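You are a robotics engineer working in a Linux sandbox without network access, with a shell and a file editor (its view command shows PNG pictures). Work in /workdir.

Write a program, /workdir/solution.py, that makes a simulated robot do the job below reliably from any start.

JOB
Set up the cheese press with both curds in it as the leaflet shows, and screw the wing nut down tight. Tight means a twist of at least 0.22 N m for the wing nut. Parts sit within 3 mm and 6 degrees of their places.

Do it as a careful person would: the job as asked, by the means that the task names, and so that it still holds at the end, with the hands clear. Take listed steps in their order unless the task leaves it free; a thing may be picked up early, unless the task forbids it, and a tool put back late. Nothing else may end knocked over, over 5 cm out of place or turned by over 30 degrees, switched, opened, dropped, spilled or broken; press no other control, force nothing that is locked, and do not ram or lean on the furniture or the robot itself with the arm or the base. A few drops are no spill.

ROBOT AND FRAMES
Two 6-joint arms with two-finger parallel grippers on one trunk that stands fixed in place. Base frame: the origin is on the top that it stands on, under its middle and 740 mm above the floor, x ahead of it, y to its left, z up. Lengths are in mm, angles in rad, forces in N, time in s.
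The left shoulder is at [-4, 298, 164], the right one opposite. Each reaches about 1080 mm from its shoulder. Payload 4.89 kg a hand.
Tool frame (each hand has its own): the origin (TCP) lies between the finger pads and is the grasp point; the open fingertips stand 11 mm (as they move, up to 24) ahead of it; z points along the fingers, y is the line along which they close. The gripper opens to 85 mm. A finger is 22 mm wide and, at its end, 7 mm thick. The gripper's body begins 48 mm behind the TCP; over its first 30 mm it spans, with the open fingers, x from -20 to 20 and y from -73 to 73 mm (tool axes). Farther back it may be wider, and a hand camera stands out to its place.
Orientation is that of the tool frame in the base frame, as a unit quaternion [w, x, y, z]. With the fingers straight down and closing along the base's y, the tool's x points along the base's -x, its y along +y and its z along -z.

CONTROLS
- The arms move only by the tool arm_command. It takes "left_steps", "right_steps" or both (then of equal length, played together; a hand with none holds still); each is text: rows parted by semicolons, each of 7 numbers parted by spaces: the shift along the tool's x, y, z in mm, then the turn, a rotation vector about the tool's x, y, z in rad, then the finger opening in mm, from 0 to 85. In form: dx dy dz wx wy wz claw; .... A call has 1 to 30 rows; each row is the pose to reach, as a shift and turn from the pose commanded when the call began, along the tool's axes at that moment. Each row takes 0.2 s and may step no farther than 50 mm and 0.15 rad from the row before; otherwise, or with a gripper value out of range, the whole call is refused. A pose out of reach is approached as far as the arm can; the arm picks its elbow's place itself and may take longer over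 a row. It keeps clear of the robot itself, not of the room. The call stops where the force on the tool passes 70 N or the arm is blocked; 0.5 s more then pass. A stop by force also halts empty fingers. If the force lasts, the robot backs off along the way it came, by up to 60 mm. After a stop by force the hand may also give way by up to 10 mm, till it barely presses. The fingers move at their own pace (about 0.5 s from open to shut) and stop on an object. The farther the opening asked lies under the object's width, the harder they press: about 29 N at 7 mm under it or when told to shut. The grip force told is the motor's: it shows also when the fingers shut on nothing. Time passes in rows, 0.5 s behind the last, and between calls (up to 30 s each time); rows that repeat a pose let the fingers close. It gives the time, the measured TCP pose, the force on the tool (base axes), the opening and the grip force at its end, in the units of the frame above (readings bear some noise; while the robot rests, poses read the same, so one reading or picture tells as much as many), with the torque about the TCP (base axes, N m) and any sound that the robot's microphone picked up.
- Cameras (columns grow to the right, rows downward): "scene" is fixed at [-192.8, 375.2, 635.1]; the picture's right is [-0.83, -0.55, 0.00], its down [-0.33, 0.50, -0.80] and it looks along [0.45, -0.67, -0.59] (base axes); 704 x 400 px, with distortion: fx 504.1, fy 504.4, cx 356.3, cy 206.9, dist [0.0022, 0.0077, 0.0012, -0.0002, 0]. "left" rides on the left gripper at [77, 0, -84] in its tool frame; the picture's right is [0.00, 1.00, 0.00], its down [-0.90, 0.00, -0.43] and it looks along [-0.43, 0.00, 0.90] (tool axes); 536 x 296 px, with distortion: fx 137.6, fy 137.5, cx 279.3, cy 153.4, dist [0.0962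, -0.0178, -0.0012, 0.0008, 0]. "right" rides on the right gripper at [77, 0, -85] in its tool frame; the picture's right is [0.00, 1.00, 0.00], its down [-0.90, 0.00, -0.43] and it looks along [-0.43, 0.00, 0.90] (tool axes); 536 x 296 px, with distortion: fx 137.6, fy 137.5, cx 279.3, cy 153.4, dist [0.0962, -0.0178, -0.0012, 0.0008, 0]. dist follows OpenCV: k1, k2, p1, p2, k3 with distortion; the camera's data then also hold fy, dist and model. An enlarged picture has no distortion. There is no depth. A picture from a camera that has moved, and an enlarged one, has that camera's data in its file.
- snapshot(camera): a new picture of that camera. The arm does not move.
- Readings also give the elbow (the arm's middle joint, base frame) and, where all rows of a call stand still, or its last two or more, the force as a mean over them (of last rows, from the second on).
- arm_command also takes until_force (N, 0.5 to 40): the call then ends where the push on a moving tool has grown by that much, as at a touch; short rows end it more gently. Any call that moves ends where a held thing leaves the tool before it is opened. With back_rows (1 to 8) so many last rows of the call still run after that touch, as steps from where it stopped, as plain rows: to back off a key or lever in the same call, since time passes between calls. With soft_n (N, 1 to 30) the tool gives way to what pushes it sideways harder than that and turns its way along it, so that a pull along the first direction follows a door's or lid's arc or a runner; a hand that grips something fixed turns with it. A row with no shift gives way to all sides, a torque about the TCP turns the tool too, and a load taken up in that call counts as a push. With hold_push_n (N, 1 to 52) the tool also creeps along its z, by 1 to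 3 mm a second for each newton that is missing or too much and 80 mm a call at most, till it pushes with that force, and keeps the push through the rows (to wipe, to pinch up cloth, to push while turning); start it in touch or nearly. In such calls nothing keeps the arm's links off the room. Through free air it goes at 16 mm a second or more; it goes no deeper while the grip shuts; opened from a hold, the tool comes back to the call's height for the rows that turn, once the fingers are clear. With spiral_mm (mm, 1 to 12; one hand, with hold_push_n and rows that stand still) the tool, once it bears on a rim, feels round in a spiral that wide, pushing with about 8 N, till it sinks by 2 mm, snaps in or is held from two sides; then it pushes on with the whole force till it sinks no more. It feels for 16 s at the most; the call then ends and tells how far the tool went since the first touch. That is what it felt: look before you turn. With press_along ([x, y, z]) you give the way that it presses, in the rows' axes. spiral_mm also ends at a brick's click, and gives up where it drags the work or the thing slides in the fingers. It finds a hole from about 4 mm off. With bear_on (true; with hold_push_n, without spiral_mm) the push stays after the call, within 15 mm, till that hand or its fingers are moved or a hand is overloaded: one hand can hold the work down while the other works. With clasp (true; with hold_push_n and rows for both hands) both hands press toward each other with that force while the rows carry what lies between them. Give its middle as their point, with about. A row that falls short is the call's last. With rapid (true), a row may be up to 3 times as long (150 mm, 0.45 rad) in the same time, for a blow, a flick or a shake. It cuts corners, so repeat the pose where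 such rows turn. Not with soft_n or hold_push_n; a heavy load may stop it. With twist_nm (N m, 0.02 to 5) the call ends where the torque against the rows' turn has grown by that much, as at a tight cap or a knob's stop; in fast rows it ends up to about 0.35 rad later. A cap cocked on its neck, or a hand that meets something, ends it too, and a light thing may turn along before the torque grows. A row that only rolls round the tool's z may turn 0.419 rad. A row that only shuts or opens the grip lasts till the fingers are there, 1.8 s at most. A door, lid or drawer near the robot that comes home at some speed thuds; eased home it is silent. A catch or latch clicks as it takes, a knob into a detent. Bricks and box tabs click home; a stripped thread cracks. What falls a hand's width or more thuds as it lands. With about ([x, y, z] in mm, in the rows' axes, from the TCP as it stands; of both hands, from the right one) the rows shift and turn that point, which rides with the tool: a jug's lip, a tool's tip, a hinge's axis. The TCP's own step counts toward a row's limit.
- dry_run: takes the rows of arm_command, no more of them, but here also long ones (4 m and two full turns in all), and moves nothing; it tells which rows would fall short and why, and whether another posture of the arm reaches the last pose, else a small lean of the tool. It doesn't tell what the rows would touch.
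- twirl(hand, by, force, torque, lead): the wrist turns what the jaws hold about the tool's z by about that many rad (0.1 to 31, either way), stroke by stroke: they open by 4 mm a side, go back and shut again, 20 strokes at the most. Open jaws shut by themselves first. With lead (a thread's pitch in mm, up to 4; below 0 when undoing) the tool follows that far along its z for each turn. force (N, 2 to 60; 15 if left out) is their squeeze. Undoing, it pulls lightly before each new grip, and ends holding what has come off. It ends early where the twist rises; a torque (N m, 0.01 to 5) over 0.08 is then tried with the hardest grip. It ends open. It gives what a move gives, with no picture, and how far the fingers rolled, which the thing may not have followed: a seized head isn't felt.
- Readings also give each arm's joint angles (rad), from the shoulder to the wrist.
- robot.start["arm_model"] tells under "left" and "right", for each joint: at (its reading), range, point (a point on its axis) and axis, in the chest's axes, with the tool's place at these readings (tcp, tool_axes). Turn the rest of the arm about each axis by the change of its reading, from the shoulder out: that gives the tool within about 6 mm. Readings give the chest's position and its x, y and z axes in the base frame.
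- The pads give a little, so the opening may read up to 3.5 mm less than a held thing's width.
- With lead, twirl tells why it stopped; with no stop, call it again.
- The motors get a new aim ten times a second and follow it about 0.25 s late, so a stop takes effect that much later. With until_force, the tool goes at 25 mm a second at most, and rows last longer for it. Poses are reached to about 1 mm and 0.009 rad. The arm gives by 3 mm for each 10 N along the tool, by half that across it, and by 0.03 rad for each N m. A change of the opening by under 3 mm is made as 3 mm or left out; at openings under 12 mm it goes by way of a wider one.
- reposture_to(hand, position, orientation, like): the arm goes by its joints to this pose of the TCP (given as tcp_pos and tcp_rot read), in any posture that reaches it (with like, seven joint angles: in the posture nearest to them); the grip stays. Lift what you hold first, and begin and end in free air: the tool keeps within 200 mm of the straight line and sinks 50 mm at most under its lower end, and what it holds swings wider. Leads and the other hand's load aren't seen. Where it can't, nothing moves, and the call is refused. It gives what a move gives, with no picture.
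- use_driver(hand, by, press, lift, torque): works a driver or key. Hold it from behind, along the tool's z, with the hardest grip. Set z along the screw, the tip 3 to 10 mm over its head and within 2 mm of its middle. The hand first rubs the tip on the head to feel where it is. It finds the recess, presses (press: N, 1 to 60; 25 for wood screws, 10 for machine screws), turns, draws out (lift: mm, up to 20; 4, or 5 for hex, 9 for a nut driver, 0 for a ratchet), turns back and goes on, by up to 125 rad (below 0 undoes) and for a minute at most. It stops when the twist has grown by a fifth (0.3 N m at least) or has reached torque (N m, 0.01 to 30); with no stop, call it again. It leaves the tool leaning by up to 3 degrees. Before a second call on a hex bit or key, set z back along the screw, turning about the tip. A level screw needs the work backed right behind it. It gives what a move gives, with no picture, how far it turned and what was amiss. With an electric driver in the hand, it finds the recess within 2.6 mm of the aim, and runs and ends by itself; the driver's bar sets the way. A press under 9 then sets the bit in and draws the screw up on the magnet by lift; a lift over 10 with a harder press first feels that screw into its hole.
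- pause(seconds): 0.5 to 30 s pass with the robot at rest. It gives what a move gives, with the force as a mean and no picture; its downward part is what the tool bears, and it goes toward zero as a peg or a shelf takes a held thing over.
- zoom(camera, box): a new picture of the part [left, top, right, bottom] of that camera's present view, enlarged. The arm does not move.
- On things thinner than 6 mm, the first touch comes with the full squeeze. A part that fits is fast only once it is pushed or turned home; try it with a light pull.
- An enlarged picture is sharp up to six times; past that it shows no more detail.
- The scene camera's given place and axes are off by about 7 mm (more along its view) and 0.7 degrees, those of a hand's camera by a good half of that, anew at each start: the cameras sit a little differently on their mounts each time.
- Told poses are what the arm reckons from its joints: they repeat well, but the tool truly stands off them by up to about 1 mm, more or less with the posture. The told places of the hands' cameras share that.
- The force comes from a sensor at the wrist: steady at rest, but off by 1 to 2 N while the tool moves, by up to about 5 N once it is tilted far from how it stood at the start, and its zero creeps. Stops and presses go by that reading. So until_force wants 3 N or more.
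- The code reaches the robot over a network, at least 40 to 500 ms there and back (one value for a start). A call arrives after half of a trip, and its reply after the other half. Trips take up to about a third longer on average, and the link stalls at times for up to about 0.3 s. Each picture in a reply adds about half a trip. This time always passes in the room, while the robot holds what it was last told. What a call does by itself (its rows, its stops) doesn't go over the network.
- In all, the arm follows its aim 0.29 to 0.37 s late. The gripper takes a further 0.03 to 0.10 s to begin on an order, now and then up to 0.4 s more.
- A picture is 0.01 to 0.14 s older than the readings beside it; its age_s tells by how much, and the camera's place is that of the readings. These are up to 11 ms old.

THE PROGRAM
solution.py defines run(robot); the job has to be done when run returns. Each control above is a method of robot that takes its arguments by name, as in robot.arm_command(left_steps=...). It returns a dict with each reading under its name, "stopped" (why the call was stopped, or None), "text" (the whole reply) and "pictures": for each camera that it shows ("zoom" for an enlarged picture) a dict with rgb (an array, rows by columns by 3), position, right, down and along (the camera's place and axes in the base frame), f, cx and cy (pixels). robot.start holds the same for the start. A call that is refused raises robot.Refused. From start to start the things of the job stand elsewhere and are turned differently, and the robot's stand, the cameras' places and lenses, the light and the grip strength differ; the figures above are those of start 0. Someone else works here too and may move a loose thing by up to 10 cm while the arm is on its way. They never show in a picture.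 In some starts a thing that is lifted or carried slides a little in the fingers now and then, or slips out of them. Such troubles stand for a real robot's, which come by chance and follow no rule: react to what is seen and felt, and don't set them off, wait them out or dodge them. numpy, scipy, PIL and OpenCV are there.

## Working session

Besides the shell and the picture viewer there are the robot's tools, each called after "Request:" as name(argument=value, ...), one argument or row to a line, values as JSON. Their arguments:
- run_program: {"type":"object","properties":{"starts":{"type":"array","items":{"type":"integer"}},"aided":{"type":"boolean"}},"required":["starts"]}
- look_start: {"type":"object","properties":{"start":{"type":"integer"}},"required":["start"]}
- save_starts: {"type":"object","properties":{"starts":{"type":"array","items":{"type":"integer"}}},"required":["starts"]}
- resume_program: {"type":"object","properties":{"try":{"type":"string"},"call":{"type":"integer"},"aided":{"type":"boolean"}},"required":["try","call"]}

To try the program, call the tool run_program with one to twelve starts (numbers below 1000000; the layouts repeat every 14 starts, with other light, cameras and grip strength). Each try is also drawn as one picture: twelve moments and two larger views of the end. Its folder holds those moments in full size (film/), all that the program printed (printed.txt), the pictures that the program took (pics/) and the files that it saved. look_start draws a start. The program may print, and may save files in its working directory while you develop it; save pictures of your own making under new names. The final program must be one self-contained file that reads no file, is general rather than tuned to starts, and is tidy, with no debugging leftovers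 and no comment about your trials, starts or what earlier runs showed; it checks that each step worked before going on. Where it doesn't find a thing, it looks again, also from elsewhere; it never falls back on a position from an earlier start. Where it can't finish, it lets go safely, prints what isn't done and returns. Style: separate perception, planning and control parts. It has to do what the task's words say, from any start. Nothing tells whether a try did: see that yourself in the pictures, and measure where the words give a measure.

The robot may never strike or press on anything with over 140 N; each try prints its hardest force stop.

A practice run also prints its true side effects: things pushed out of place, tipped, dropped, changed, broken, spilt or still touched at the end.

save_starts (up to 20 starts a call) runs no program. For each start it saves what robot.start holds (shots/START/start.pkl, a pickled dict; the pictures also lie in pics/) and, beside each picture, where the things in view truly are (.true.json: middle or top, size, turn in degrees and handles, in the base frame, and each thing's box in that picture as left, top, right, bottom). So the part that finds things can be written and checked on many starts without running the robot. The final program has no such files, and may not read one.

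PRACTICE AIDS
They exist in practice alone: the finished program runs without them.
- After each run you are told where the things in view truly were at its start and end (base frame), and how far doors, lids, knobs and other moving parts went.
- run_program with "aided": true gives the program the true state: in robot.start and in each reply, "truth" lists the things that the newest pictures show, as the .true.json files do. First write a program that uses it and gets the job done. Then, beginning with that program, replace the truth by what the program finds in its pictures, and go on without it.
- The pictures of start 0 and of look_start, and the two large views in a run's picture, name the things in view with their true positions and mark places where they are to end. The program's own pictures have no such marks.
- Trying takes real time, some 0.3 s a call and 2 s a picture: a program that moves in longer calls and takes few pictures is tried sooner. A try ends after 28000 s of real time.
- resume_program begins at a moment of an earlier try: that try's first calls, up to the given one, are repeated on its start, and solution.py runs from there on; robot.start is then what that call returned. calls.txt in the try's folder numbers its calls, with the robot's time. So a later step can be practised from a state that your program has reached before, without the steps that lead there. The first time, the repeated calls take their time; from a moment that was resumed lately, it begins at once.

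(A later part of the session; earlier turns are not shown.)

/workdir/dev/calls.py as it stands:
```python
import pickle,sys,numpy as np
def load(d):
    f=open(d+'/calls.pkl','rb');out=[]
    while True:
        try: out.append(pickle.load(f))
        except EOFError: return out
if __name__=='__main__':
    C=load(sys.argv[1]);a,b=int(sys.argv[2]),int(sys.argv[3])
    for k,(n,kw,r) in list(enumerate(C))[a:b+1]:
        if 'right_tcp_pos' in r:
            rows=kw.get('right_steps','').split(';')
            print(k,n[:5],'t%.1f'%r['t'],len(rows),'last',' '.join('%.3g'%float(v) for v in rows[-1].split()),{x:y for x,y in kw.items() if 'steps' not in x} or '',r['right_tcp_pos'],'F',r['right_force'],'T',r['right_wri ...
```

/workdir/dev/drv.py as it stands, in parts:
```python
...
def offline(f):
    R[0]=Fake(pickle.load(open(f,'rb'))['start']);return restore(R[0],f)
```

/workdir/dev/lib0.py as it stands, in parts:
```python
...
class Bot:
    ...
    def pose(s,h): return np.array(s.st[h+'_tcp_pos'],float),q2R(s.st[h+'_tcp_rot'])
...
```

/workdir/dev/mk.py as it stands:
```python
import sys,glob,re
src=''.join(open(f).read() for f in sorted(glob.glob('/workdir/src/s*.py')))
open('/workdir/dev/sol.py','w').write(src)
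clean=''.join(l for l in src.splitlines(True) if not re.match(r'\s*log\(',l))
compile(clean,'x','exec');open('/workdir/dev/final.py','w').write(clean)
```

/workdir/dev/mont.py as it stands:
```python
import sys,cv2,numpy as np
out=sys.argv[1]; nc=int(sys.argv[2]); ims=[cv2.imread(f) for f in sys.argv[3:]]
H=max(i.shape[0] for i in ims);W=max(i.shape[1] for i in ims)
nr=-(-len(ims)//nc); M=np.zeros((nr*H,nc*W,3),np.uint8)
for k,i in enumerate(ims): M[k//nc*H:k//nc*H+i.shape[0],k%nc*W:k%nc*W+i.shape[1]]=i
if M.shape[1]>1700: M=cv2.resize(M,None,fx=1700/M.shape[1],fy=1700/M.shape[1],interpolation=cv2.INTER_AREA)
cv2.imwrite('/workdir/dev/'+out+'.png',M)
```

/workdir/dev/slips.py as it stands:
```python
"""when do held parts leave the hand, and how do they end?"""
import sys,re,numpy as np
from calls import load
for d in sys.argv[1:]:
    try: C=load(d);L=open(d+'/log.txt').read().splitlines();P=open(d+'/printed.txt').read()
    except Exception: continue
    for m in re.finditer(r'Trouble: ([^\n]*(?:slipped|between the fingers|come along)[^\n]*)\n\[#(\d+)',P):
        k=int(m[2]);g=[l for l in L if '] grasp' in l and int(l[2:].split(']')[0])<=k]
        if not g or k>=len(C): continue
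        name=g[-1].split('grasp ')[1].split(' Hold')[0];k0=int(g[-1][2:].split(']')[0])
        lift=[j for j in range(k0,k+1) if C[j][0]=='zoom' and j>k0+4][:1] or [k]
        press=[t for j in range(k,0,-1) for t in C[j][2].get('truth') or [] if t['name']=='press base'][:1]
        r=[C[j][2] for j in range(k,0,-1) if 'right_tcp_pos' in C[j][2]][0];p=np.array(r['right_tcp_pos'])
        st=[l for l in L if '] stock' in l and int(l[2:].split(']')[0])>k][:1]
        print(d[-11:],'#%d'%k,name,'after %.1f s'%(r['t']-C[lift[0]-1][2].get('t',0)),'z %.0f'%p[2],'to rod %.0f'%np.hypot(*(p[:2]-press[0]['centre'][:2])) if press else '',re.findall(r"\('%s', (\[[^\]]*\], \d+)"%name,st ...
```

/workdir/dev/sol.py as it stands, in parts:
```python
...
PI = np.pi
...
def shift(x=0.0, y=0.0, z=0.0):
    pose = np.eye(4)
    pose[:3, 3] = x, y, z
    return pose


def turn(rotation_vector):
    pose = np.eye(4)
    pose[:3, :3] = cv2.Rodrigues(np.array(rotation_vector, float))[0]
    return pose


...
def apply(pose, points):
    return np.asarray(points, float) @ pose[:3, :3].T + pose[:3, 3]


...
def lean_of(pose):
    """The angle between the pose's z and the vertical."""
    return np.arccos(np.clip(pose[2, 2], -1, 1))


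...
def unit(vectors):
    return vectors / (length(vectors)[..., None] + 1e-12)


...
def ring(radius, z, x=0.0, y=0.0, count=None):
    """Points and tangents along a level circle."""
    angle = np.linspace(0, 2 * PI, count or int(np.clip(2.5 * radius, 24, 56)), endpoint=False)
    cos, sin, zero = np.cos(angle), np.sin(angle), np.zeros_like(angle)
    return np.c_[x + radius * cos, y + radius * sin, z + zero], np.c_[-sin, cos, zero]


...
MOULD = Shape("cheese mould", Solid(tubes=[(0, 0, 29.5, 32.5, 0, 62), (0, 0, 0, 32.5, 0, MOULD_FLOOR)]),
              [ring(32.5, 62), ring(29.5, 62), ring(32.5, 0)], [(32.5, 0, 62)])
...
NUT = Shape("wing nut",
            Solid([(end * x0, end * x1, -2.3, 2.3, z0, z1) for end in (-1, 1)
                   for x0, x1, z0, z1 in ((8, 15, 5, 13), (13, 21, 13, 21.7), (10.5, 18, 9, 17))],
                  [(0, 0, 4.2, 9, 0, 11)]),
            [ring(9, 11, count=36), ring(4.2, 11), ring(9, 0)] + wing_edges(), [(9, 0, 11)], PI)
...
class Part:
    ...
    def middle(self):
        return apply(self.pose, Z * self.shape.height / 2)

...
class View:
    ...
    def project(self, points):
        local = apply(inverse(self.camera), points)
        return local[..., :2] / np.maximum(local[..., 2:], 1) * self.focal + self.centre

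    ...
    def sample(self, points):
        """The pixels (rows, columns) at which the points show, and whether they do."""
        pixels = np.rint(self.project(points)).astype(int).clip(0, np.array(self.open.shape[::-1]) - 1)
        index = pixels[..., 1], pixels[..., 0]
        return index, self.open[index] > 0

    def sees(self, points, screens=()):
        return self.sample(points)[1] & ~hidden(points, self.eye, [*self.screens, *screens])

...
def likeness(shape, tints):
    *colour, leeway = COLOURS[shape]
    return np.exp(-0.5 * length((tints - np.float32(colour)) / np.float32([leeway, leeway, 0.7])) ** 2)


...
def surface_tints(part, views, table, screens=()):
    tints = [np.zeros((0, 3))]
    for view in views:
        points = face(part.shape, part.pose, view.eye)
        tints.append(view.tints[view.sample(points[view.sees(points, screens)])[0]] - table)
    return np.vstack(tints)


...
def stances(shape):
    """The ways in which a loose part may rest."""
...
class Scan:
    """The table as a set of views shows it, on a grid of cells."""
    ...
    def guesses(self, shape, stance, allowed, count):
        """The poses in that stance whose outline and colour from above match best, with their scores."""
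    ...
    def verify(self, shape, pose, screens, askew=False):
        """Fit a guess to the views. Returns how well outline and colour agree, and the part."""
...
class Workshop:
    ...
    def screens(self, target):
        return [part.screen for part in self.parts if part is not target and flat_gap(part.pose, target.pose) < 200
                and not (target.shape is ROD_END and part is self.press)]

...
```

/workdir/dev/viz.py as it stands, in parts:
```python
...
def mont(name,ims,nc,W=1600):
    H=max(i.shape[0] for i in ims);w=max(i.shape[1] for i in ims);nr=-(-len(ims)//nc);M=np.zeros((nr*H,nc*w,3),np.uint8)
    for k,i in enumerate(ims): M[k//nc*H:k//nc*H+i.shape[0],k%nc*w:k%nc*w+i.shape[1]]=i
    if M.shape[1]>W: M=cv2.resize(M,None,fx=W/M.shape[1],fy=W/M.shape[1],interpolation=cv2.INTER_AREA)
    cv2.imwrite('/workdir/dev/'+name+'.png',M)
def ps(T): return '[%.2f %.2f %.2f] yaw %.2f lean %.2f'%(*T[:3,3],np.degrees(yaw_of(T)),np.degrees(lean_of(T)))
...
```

View /workdir/dev/a.png

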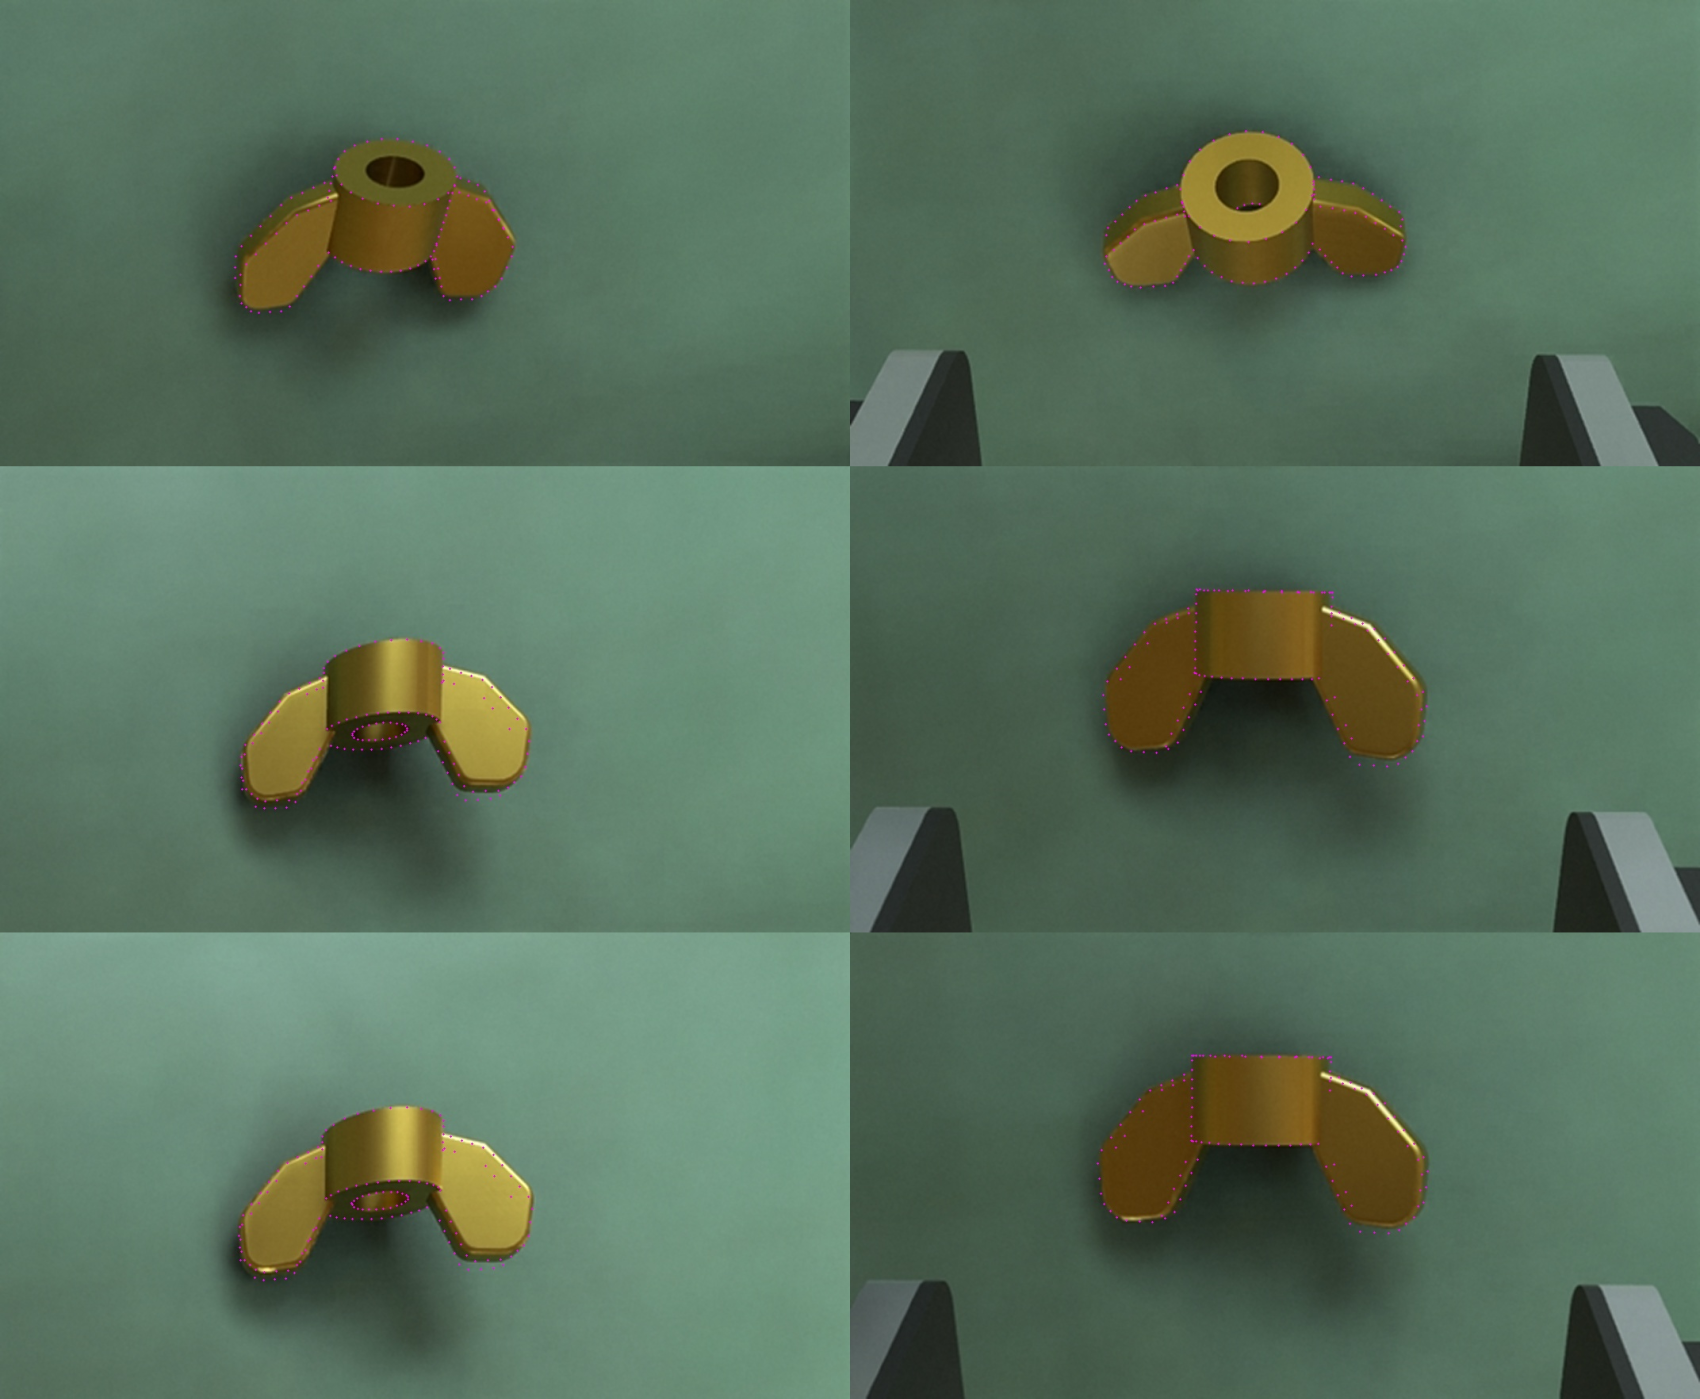

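```bash
cd /workdir; grep -n "find wing\|grasp wing\|no grip\|refit wing\|trouble\|aside\|load wing" runs/031_start82/log.txt | cut -c1-250 | tail -32; ls runs/031_start82/state*; echo; for s in 77 80; do grep -n "find cheese\|grasp cheese\|no grip\|refit cheese\|trouble\|aside\|confirm" runs/031_start$s/log.txt | cut -c1-220 | head -36; echo; done
```

```text
95:[#175] no grip [0.04 0.9  0.05] 50.40 0.00
96:[#177] trouble
106:[#207] find wing nut 0.44@[278, -459, 11] 0.18@[312, 318, 11] 0.16@[274, -462, 9] 0.15@[555, 273, 9]
129:[#248] aside HARNESS lays follower
136:[#259] aside [ 236.32 -221.26   30.79]
146:[#294] find wing nut 0.44@[278, -459, 11] 0.16@[275, -462, 9] 0.15@[555, 273, 9] 0.15@[418, 316, 11]
155:[#306] aside [ 204.55 -200.03   18.81]
229:[#445] aside HARNESS lays wing nut
230:[#445] grasp wing nut Hold(width=43.2, opening=58, point=(0, 0, 11.5), bite=0, cost=5, heading=1.5707963267948966) 37.24 7.44 False
231:[#449] refit wing nut 2 [-0.01  0.51 -1.83] -0.27 0.00 0.71
233:[#453] load wing nut [1.13 0.1  0.81] [-0.85  0.01  0.04] -0.88 0.77 0.77
235:[#455] load wing nut [ 0.18 -0.02 -0.24] [-0.08 -0.   -0.1 ] -0.88 0.76 0.75
236:[#455] aside [ 345.86 -470.96   11.22]
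238:[#457] load wing nut [-0.16 -0.02  0.02] [ 1.35  0.   -0.01] -0.88 0.79 0.78
242:[#491] find wing nut 0.28@[336, -487, 8] 0.22@[338, -484, 14] 0.18@[409, 320, 12] 0.15@[308, 271, 9]
248:[#511] find wing nut 0.25@[336, -488, 8] 0.22@[338, -484, 14] 0.16@[308, 272, 9] 0.15@[555, 273, 9]
251:[#511] trouble
256:[#539] find wing nut 0.25@[336, -488, 8] 0.23@[338, -484, 13] 0.18@[409, 317, 11] 0.17@[311, 317, 11]
262:[#559] find wing nut 0.24@[336, -488, 8] 0.22@[339, -485, 13] 0.19@[307, 320, 13] 0.19@[408, 315, 18]
265:[#559] trouble
270:[#587] find wing nut 0.26@[336, -488, 8] 0.22@[338, -485, 12] 0.17@[409, 318, 11] 0.17@[556, 286, 9]
276:[#607] find wing nut 0.24@[336, -488, 8] 0.22@[307, 322, 15] 0.22@[339, -485, 13] 0.18@[409, 318, 12]
279:[#607] trouble
284:[#635] find wing nut 0.26@[336, -488, 8] 0.21@[338, -484, 13] 0.21@[307, 320, 11] 0.19@[409, 319, 11]
290:[#655] find wing nut 0.24@[336, -488, 8] 0.22@[338, -484, 14] 0.20@[308, 319, 14] 0.18@[409, 318, 11]
293:[#655] trouble
298:[#683] find wing nut 0.26@[336, -488, 8] 0.23@[338, -484, 13] 0.18@[409, 318, 11] 0.17@[556, 286, 9]
304:[#703] find wing nut 0.26@[336, -488, 8] 0.22@[339, -485, 13] 0.19@[307, 320, 13] 0.18@[409, 317, 12]
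307:[#703] trouble
312:[#731] find wing nut 0.27@[336, -488, 8] 0.23@[338, -484, 14] 0.18@[408, 319, 12] 0.16@[555, 273, 9]
318:[#751] find wing nut 0.25@[336, -487, 8] 0.22@[339, -484, 14] 0.18@[409, 319, 12] 0.16@[555, 273, 9]
321:[#751] trouble
runs/031_start82/state_031_stock.pkl
runs/031_start82/state_043_mount.pkl
runs/031_start82/state_086_built.pkl
runs/031_start82/state_110_built.pkl
runs/031_start82/state_134_built.pkl
runs/031_start82/state_166_built.pkl
runs/031_start82/state_177_trouble.pkl
runs/031_start82/state_207_stock.pkl
runs/031_start82/state_248_built.pkl
runs/031_start82/state_294_stock.pkl
runs/031_start82/state_338_built.pkl
runs/031_start82/state_366_built.pkl
runs/031_start82/state_393_built.pkl
runs/031_start82/state_420_built.pkl
runs/031_start82/state_445_built.pkl
runs/031_start82/state_491_stock.pkl
runs/031_start82/state_511_stock.pkl
runs/031_start82/state_511_trouble.pkl
runs/031_start82/state_539_stock.pkl
runs/031_start82/state_559_stock.pkl
runs/031_start82/state_559_trouble.pkl
runs/031_start82/state_587_stock.pkl
runs/031_start82/state_607_stock.pkl
runs/031_start82/state_607_trouble.pkl
runs/031_start82/state_635_stock.pkl
runs/031_start82/state_655_stock.pkl
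runs/031_start82/state_655_trouble.pkl
runs/031_start82/state_683_stock.pkl
runs/031_start82/state_703_stock.pkl
runs/031_start82/state_703_trouble.pkl
runs/031_start82/state_731_stock.pkl
runs/031_start82/state_751_stock.pkl
runs/031_start82/state_751_trouble.pkl

5:[#31] find cheese mould 0.76@[291, -9, 31] 0.75@[82, -272, 31] 0.26@[290, -8, 32] 0.26@[292, -8, 32]
34:[#70] confirm [ 0.44  0.51 -1.2 ] True
37:[#70] aside HARNESS lays cheese mould
38:[#70] grasp cheese mould Hold(width=65, opening=85.0, point=(0, 0, 52), bite=10, cost=0.0, heading=0.0) 37.24 2.20 False
39:[#75] refit cheese mould 2 [-0.02  0.7  -0.68] 0.00 0.00 0.67
44:[#81] aside [ 129.85 -153.82   34.76]
50:[#116] find cheese mould 0.76@[290, -9, 31] 0.66@[165, -159, 32] 0.35@[166, -158, 32] 0.26@[291, -5, 32]
59:[#116] grasp cheese mould Hold(width=65, opening=85.0, point=(0, 0, 52), bite=10, cost=0.0, heading=0.0) 0.00 0.24 True
60:[#120] refit cheese mould 2 [ 0.45 -0.64 -0.  ] 0.00 0.00 0.38
61:[#122] no grip [ 1.18 -0.07  7.29] 84.80 0.30
62:[#124] trouble
67:[#154] find cheese mould 0.76@[229, 46, 31] 0.70@[165, -159, 32] 0.65@[165, -159, 32] 0.27@[233, 43, 32]
76:[#154] grasp cheese mould Hold(width=65, opening=85.0, point=(0, 0, 52), bite=10, cost=0.0, heading=0.0) 37.24 2.65 True
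77:[#159] refit cheese mould 2 [-1.5   0.07 -0.16] 75.92 88.92 0.64
86:[#180] refit cheese mould 2 [-0.38  0.28  0.55] -0.00 0.76 0.48
87:[#180] confirm [-0.12 -0.04  0.55] True
90:[#180] grasp cheese mould Hold(width=65, opening=85.0, point=(0, 0, 52), bite=10, cost=0.0, heading=0.0) 0.00 0.24 True
91:[#184] refit cheese mould 2 [ 0.47 -0.34 -0.67] 0.00 0.00 0.75
100:[#204] refit cheese mould 2 [-0.63  0.41 -0.18] -0.00 0.23 0.69
101:[#204] confirm [-0.71  0.32 -0.18] True
110:[#218] refit cheese mould 2 [ 0.82 -1.22 -2.05] 0.00 0.00 0.48
116:[#229] refit cheese mould 2 [-0.11 -0.03 -0.33] 0.00 0.00 0.46
122:[#240] refit cheese mould 2 [-0.11  0.16 -0.04] 0.00 0.00 0.47
128:[#247] aside [ 220.  -200.     2.5]
131:[#255] trouble
150:[#300] refit cheese mould 2 [-0.22 -0.54 -0.25] 0.00 0.00 0.49
155:[#315] trouble
174:[#359] refit cheese mould 2 [ 0.03 -0.    0.12] 0.00 0.00 0.49
180:[#370] refit cheese mould 2 [ 0.16 -0.25 -0.07] 0.00 0.00 0.48
186:[#381] refit cheese mould 2 [-0.19  0.18  0.18] 0.00 0.00 0.48
192:[#389] aside [ 220.  -200.     2.5]
195:[#397] trouble
214:[#442] refit cheese mould 2 [ 0.17 -0.14 -0.06] 0.00 0.00 0.47
220:[#453] refit cheese mould 2 [ 0.01  0.05 -0.02] 0.00 0.00 0.46
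226:[#464] refit cheese mould 2 [ 0.01  0.05 -0.2 ] 0.00 0.00 0.47
232:[#471] aside [ 220.  -200.     2.5]

5:[#31] find cheese mould 0.76@[130, 15, 31] 0.72@[309, 74, 31] 0.27@[306, 75, 32]
26:[#52] no grip [ 0.26 -0.46 15.78] 0.00 31.40
27:[#54] trouble
33:[#84] find cheese mould 0.75@[130, 15, 31] 0.70@[309, 74, 31] 0.25@[307, 74, 32]
54:[#111] confirm [ 0.52 -0.11 -1.73] True
57:[#111] aside HARNESS lays cheese mould
58:[#111] grasp cheese mould Hold(width=65, opening=85.0, point=(0, 0, 52), bite=10, cost=0.0, heading=0.0) 37.24 2.03 False
59:[#116] refit cheese mould 2 [ 0.35  0.09 -0.71] 0.00 0.00 0.69
64:[#122] aside [324.75  78.29  34.69]
70:[#158] find cheese mould 0.74@[130, 15, 31] 0.68@[296, 59, 32] 0.64@[296, 59, 32] 0.28@[133, 17, 33]
79:[#158] grasp cheese mould Hold(width=65, opening=85.0, point=(0, 0, 52), bite=10, cost=0.0, heading=0.0) 89.95 3.64 False
80:[#162] refit cheese mould 2 [ 0.12  0.39 -1.32] 66.76 89.87 0.69
85:[#168] aside [244.74  31.07  21.03]
88:[#174] grasp cheese mould Hold(width=65, opening=85.0, point=(0, 0, 52), bite=10, cost=0.0, heading=0.0) 0.00 0.24 True
89:[#178] refit cheese mould 2 [-1.25  2.92 -1.  ] 0.00 0.00 0.08
90:[#178] trouble
95:[#208] find cheese mould 0.76@[130, 15, 31] 0.53@[229, 27, 31] 0.27@[132, 18, 33] 0.26@[131, 17, 34]
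104:[#208] grasp cheese mould Hold(width=65, opening=85.0, point=(0, 0, 52), bite=10, cost=0.0, heading=0.0) 0.00 0.25 True
105:[#212] refit cheese mould 2 [ 0.39  0.12 -3.05] 0.00 0.00 0.52
114:[#233] refit cheese mould 2 [ 0.06  0.68 -2.81] 0.00 0.23 0.45
115:[#233] confirm [-0.01  0.58 -2.81] True
118:[#233] grasp cheese mould Hold(width=65, opening=85.0, point=(0, 0, 52), bite=10, cost=0.0, heading=0.0) 14.32 1.23 True
119:[#237] refit cheese mould 2 [ 0.45  0.38 -0.54] 0.00 0.00 0.69
128:[#257] refit cheese mould 2 [-0.33 -0.09 -0.89] -0.00 0.27 0.66
129:[#257] confirm [-0.19 -0.13 -0.89] True
138:[#272] refit cheese mould 2 [ 0.28 -0.15 -2.81] 0.00 0.00 0.49
144:[#283] refit cheese mould 2 [ 0.16 -0.18 -0.19] 0.00 0.00 0.48
150:[#294] refit cheese mould 2 [-0.13  0.16 -0.15] 0.00 0.00 0.46
156:[#301] aside [ 280.  -220.     2.5]
159:[#309] trouble
178:[#354] refit cheese mould 2 [ 0.26 -0.23 -0.21] 0.00 0.00 0.47
184:[#366] refit cheese mould 2 [-0.08 -0.03 -0.34] 0.00 0.00 0.46
190:[#377] refit cheese mould 2 [-0.06 -0.03  0.43] 0.00 0.00 0.47
196:[#384] aside [ 280.  -220.     2.5]
199:[#392] trouble
218:[#437] refit cheese mould 2 [-0.37  0.05  0.38] 0.00 0.00 0.42
```

```bash
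cd /workdir; cat dev/viz.py dev/rec.py dev/why.py dev/ed.py
```

```text
import sys; sys.path.insert(0,'/workdir/dev')
from sol import *
import pickle,glob,time
np.set_printoptions(precision=2,suppress=True,linewidth=170)
def overlay(view,items,screens=(),s=2):
    im=cv2.resize(np.ascontiguousarray(view.rgb[:,:,::-1]),None,fx=s,fy=s,interpolation=cv2.INTER_CUBIC)
    for shape,pose in items:
        P=apply(pose,shape.outline(apply(inverse(pose),view.eye))[0]);ok=view.sees(P,screens)
        for u,o in zip(view.project(P),ok):
            if abs(u).max()<3000: cv2.circle(im,(int(round((u[0]+.5)*s-.5)),int(round((u[1]+.5)*s-.5))),1,(255,0,255) if o else (255,128,0),-1)
    return im
def mont(name,ims,nc,W=1600):
    H=max(i.shape[0] for i in ims);w=max(i.shape[1] for i in ims);nr=-(-len(ims)//nc);M=np.zeros((nr*H,nc*w,3),np.uint8)
    for k,i in enumerate(ims): M[k//nc*H:k//nc*H+i.shape[0],k%nc*w:k%nc*w+i.shape[1]]=i
    if M.shape[1]>W: M=cv2.resize(M,None,fx=W/M.shape[1],fy=W/M.shape[1],interpolation=cv2.INTER_AREA)
    cv2.imwrite('/workdir/dev/'+name+'.png',M)
def ps(T): return '[%.2f %.2f %.2f] yaw %.2f lean %.2f'%(*T[:3,3],np.degrees(yaw_of(T)),np.degrees(lean_of(T)))
NAMES={s.name:s for s in(PRESS,PAN,MOULD,CURD,FOLLOWER,BAR,SPRING,WASHER,NUT)}
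def truth_parts(views):
    out={}
    for v in views:
        for t in v['truth'] or []:
            if t['name'] in NAMES:
                k=[k for k in out if k[0]==t['name'] and length(np.array(k[1])-t['centre'])<8]
                out[k[0] if k else (t['name'],tuple(t['centre']))]=t
    return [(NAMES[t['name']],placed([*t['centre'][:2],t['centre'][2]-t['size'][2]/2],np.radians(t['yaw'])),t) for t in out.values()]
"""dev-only recording wrapper"""
import pickle,numpy as np,time
class Rec:
    def __init__(s,robot,verbose=False):
        s.r=robot;s.start=robot.start;s.Refused=robot.Refused;s.n=0;s.width=85;s.truth={};s.t=robot.start.get('t',0);s.verbose=verbose
        s.f=open('calls.pkl','wb');pickle.dump(('start',{},robot.start),s.f)
    def __getattr__(s,name):
        def call(**kw):
            r=getattr(s.r,name)(**kw);s.n+=1;s.last=r;s.t=r.get('t',s.t);s.width=r.get('right_grip_width',s.width)
            pickle.dump((name,kw,{k:(v if k!='pictures' else {c:{a:b for a,b in p.items() if a!='rgb'} for c,p in v.items()}) for k,v in r.items()}),s.f);s.f.flush()
            if r.get('stopped') and 'changed by as much' not in r['stopped']: print('   #%d t=%.0f %s STOP %s'%(s.n,s.t,name,r.get('stopped')))
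            if s.verbose and 'right_tcp_pos' in r: print('   #%d'%s.n,name,{k:v for k,v in kw.items() if 'steps' not in k},r['right_tcp_pos'],'F',r['right_force'],'T',r['right_wrist_torque'],'w',r['right_grip_width'],r['right_grip_force'])
            return r
        return call
"""why can't the next part be taken?"""
from drv import *
np.set_printoptions(precision=1,suppress=True,linewidth=200)
w=offline(sys.argv[1]);seat=[s for s in LEAFLET if s not in w.built][0]
print([(p.shape.name,p.middle.round().tolist(),round(np.degrees(lean_of(p.pose)))) for p in w.loose+w.props])
for p in [p for p in w.loose if p.shape is seat.shape]:
  sp=w.space(p);print(p.pose.round(2),choose_grasp(sp,p,seat,w.press.pose))
  for hold in HOLDS[p.shape][:3]:
    for tilt in TILTS:
        grip=hold.tool(tilt);own=apply(inverse(grip),p.shape.cloud)
        o=min(solid.distance(own).min() for solid in gripper(round(hold.opening)));R_=[]
        for pose in p.shape.guises(p.pose):
            tool=pose@grip
            if abs(tool[2,1])<.25 and tool[2,2]<-.3:
                s=np.minimum(sp.spare(tool,hold.opening),sp.spare(backed(tool,STANDOFF),hold.opening));R_.append((s[:-1].min(),tool[2,:3],s,sp.spare(tool,hold.width)[[0,2]]))
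        if R_: print(hold.point,tilt,'own %.1f'%o,*max(R_,key=lambda r:r[0])[1:])
im=np.full((1140,860,3),255,np.uint8);px=lambda q:(int(q[0]+120),int(340-q[1]))
for q in w.clutter[np.argsort(w.clutter[:,2])]: cv2.circle(im,px(q),3,(200,200,200) if q[2]<LOW else (0,int(255-q[2]*.8),255),-1)
for p in w.parts:
    for q in p.cloud[::3]: cv2.circle(im,px(q),1,(200,0,0),-1)
cv2.circle(im,px(w.arm.foot),75,(0,0,0));cv2.imwrite('a.png',im[100:1000])
def sub(f,a,b):
    f='/workdir/src/'+[x for x in __import__('os').listdir('/workdir/src') if x.startswith(f)][0]
    s=open(f).read(); assert s.count(a)==1,(f,a,s.count(a)); open(f,'w').write(s.replace(a,b))
```

```bash
cd /workdir/runs; python3 ../dev/mont.py a 1 031_start77/v159_refit_mould.jpg 031_start80/v162_refit_mould.jpg 031_start80/v212_refit_mould.jpg 031_start80/v237_refit_mould.jpg; python3 - <<E
import cv2
a=cv2.imread('/workdir/dev/a.png');cv2.imwrite('/workdir/dev/a.png',cv2.resize(a,None,fx=.75,fy=.75,interpolation=cv2.INTER_AREA))
E
```

```text
(no output)
```

View /workdir/dev/a.png

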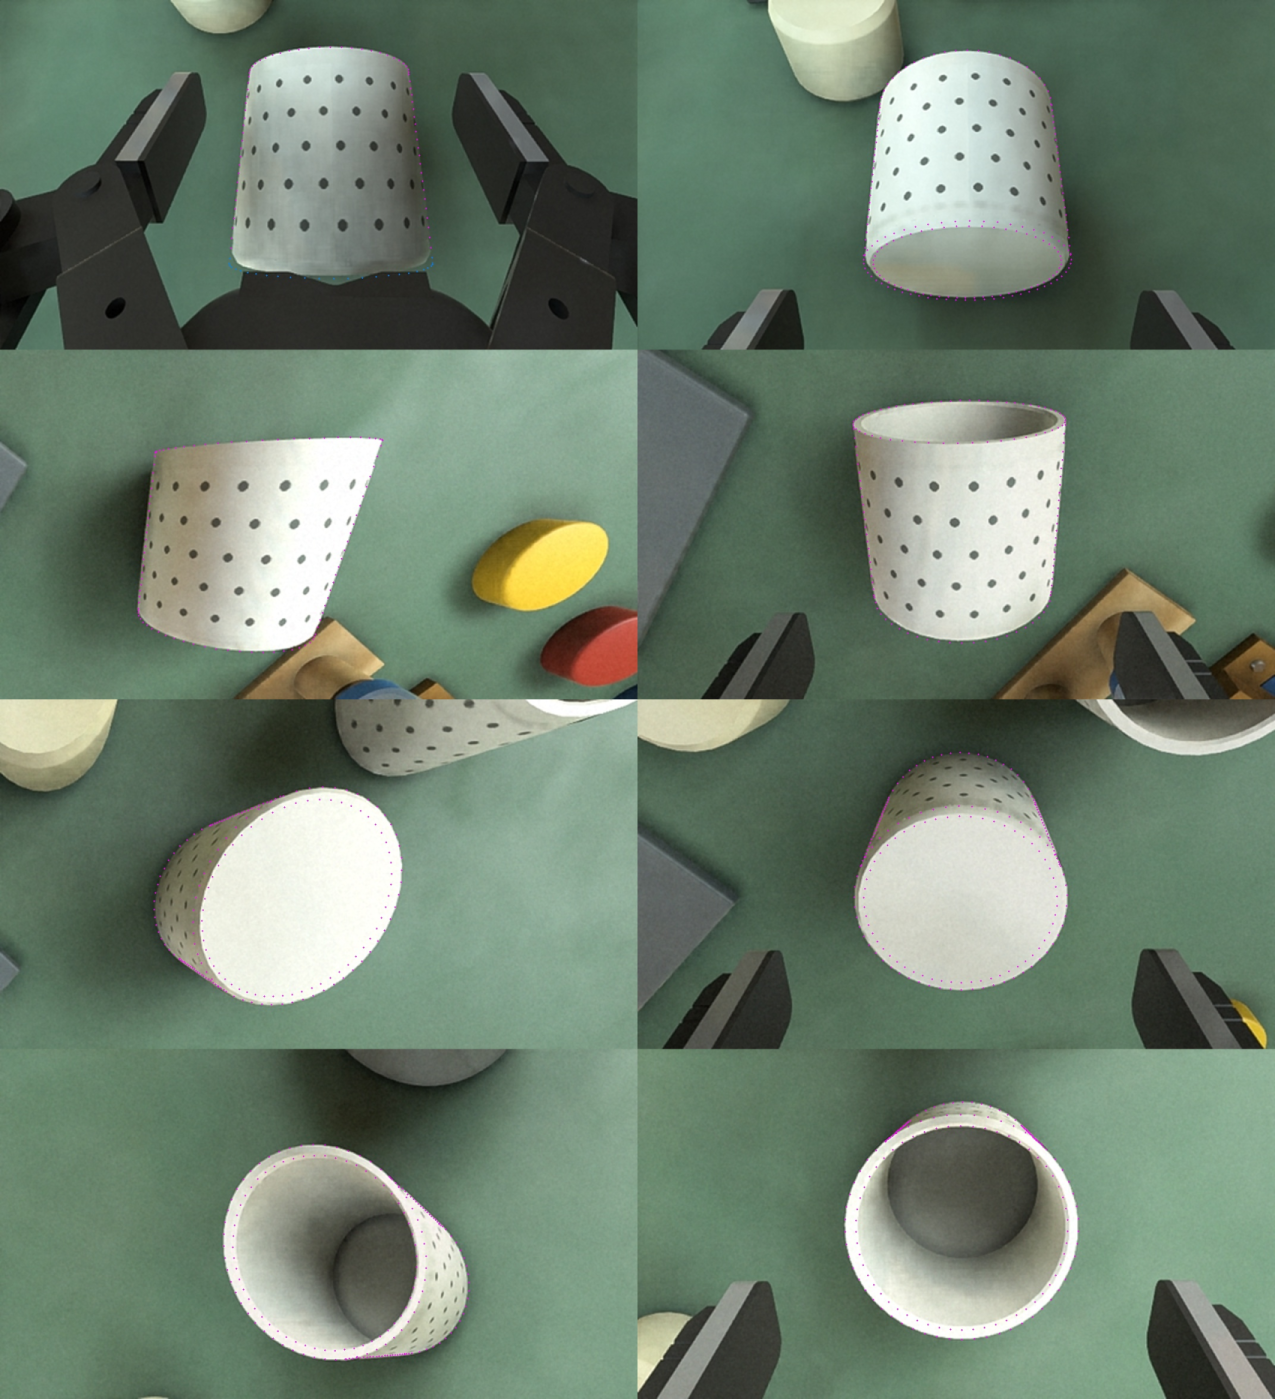

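```bash
cd /workdir/dev; python3 mk.py; cat > h1.py <<'E'
from drv import *
def hollow(pose,views,screens=()):
    P=np.vstack([ring(r,62)[0] for r in (8,16,24,30.7)]);pts=apply(pose,P);out=[]
    for v in views:
        facing=unit(v.eye-pts.mean(0))@pose[:3,2];seen=v.sees(pts,screens)
        if facing>.3 and seen.mean()>.7:
            b=v.tints[v.sample(pts[seen])[0]][:,2];out.append(np.percentile(b,90)-np.percentile(b,10))
    return out
flip=shift(z=62)@turn(Y*PI)
for f in ['031_start77/state_116_stock','031_start77/state_154_stock','031_start80/state_158_stock','031_start80/state_208_stock']+[x[8:-4] for x in sorted(glob.glob('../runs/031_start7[1-6]/state_031_stock.pkl'))]:
    w=offline('../runs/%s.pkl'%f)
    for p in w.loose:
        if p.shape is MOULD:
            print(f,p.middle.round(),round(np.degrees(lean_of(p.pose))),np.round(hollow(p.pose,w.overview,w.screens(p)),2),'|',np.round(hollow(p.pose@flip,w.overview,w.screens(p)),2))
w=offline('../runs/031_start82/state_491_stock.pkl');scan=Scan(w.overview,w.table)
ims=[]
for v in w.overview:
    u=v.project(np.array([336,-487,8.])).astype(int)
    if 30<u[0]<500 and 30<u[1]<264: ims.append(cv2.resize(np.ascontiguousarray(v.rgb[u[1]-30:u[1]+30,u[0]-30:u[0]+30,::-1]),None,fx=5,fy=5,interpolation=cv2.INTER_CUBIC))
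mont('a',ims,4)
for st in stances(NUT):
    for sc,g in scan.guesses(NUT,st,scan.top,2):
        m,p=scan.verify(NUT,g,[q.screen for q in w.parts]);t=surface_tints(p,w.overview,w.table)
        print(round(np.degrees(lean_of(st))),'%.2f %.2f'%(sc,m),p.middle.round(),ps(p.pose),np.median(t,0),np.median(likeness(NUT,t)))
E
python3 h1.py; python3 slips.py ../runs/02[3-9]* ../runs/03* | cut -c1-200 | tail -30
```

```text
031_start77/state_116_stock [290.  -9.  31.] 0 [1.1  1.   1.15 1.21 1.44] | []
031_start77/state_116_stock [ 165. -159.   32.] 90 [] | []
031_start77/state_154_stock [229.  46.  31.] 0 [1.03 1.25 1.3 ] | []
031_start77/state_154_stock [ 165. -159.   32.] 90 [] | []
031_start80/state_158_stock [130.  15.  31.] 0 [1.05 1.21] | []
031_start80/state_158_stock [296.  59.  32.] 90 [] | [0.59]
031_start80/state_208_stock [130.  15.  31.] 0 [1.06 1.23] | []
031_start80/state_208_stock [229.  27.  31.] 0 [0.08 0.06 0.09] | []
031_start71/state_031_stock [  78. -112.   32.] 0 [1.2  1.18] | []
031_start71/state_031_stock [335. 124.  31.] 0 [1.2  1.21 1.39 1.26] | []
031_start72/state_031_stock [139. 100.  31.] 0 [1.05 1.25] | []
031_start72/state_031_stock [250.  36.  31.] 0 [1.02 0.99 1.14 1.04] | []
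031_start73/state_031_stock [133. -47.  31.] 0 [1.07 1.2 ] | []
031_start73/state_031_stock [239. 107.  31.] 0 [0.85 1.25 1.09] | []
031_start74/state_031_stock [334. -92.  32.] 0 [1.13 1.13 1.12 1.37] | []
031_start74/state_031_stock [ 120. -281.   31.] 0 [1.18 1.08 1.18 1.11] | []
031_start75/state_031_stock [184.   4.  31.] 0 [1.16 1.31 1.17] | []
031_start75/state_031_stock [181. 109.  31.] 0 [1.11 1.21] | []
031_start76/state_031_stock [208.  22.  31.] 0 [1.15 1.36 1.38] | []
031_start76/state_031_stock [ 262. -122.   31.] 0 [1.24 1.18 1.24 1.23 1.34] | []
0 0.50 0.00 [ 415. -228.   16.] [414.93 -227.84 4.73] yaw 93.40 lean 0.00 [ 0.52 -0.49 -0.64] 0.6273334151204724
0 0.49 0.00 [ 415. -260.   14.] [414.73 -260.11 3.20] yaw 88.29 lean 0.00 [ 0.52 -0.5  -0.74] 0.6509048120072495
90 0.44 0.07 [ 337. -476.    9.] [337.40 -465.26 8.77] yaw -1.35 lean 90.00 [ 0.09 -0.16 -0.44] 0.21582388436245387
90 0.40 0.15 [555. 273.   9.] [544.55 268.82 8.77] yaw 113.19 lean 90.00 [ 0.45 -0.48 -0.22] 0.6204623727507415
90 0.48 0.28 [ 336. -487.    8.] [341.30 -479.18 13.79] yaw 145.98 lean 120.61 [ 0.6  -1.   -0.53] 0.3261214091455529
90 0.37 0.12 [ 412. -286.   10.] [422.20 -290.26 10.05] yaw 67.17 lean 90.00 [ 0.52 -0.47 -0.68] 0.637110308729536
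026_start42 #472 wing nut after 1.8 s z 43 to rod 133 ['[260.0, -216.0, 10.0], 0']
026_start50 #209 follower after 15.9 s z 135 to rod 153 ['[394.0, -154.0, 100.0], 0', '[223.0, -287.0, 26.0], 0']
026_start50 #354 wing nut after 14.2 s z 138 to rod 232 []
026_start54 #171 curd after 6.1 s z 156 to rod 314 ['[370.0, -135.0, 52.0], 0', '[162.0, 125.0, 21.0], 0']
028_start60 #115 whey pan after 5.4 s z 122 to rod 278 ['[182.0, -84.0, 8.0], 0']
028_start60 #276 curd after 12.2 s z 153 to rod 128 ['[396.0, -328.0, 52.0], 0']
028_start61 #162 curd after 6.1 s z 216 to rod 286 ['[406.0, -127.0, 52.0], 0', '[436.0, 87.0, 21.0], 0']
028_start63 #81 cheese mould after 5.3 s z 134 to rod 227 ['[82.0, -272.0, 31.0], 0', '[196.0, -48.0, 33.0], 90']
028_start65 #54 whey pan after 7.1 s z 52 to rod 206 ['[165.0, -124.0, 8.0], 0']
028_start66 #547 wing nut after 9.4 s z 43 to rod 130 ['[283.0, -262.0, 10.0], 0']
028_start67 #348 wing nut after 7.3 s z 222 to rod 102 ['[313.0, -155.0, 11.0], 0']
028_start68 #187 curd after 11.3 s z 154 to rod 93 ['[141.0, 136.0, 21.0], 0']
031_start72 #379 wing nut after 4.6 s z 73 to rod 158 ['[253.0, -256.0, 8.0], 116']
031_start75 #105 cheese mould after 5.7 s z 141 to rod 320 ['[406.0, -129.0, 60.0], 0', '[220.0, 102.0, 31.0], 0']
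031_start78 #266 curd after 7.7 s z 80 to rod 196 ['[275.0, 106.0, 22.0], 0', '[302.0, -352.0, 27.0], 90']
031_start78 #309 curd after 9.3 s z 86 to rod 208 ['[275.0, 105.0, 22.0], 0', '[313.0, -373.0, 27.0], 90']
031_start78 #352 curd after 9.0 s z 87 to rod 224 ['[275.0, 106.0, 22.0], 0', '[325.0, -397.0, 27.0], 90']
031_start78 #395 curd after 8.8 s z 86 to rod 244 
031_start79 #412 spring after 7.8 s z 186 to rod 112 ['[208.0, -91.0, 10.0], 90']
031_start79 #539 washer after 6.5 s z 86 to rod 130 ['[241.0, -205.0, 3.0], 0']
031_start80 #54 whey pan after 5.3 s z 96 to rod 129 ['[247.0, -231.0, 8.0], 0']
031_start81 #171 curd after 97.8 s z 72 to rod 163 ['[287.0, 31.0, 21.0], 0', '[433.0, 87.0, 21.0], 0']
```

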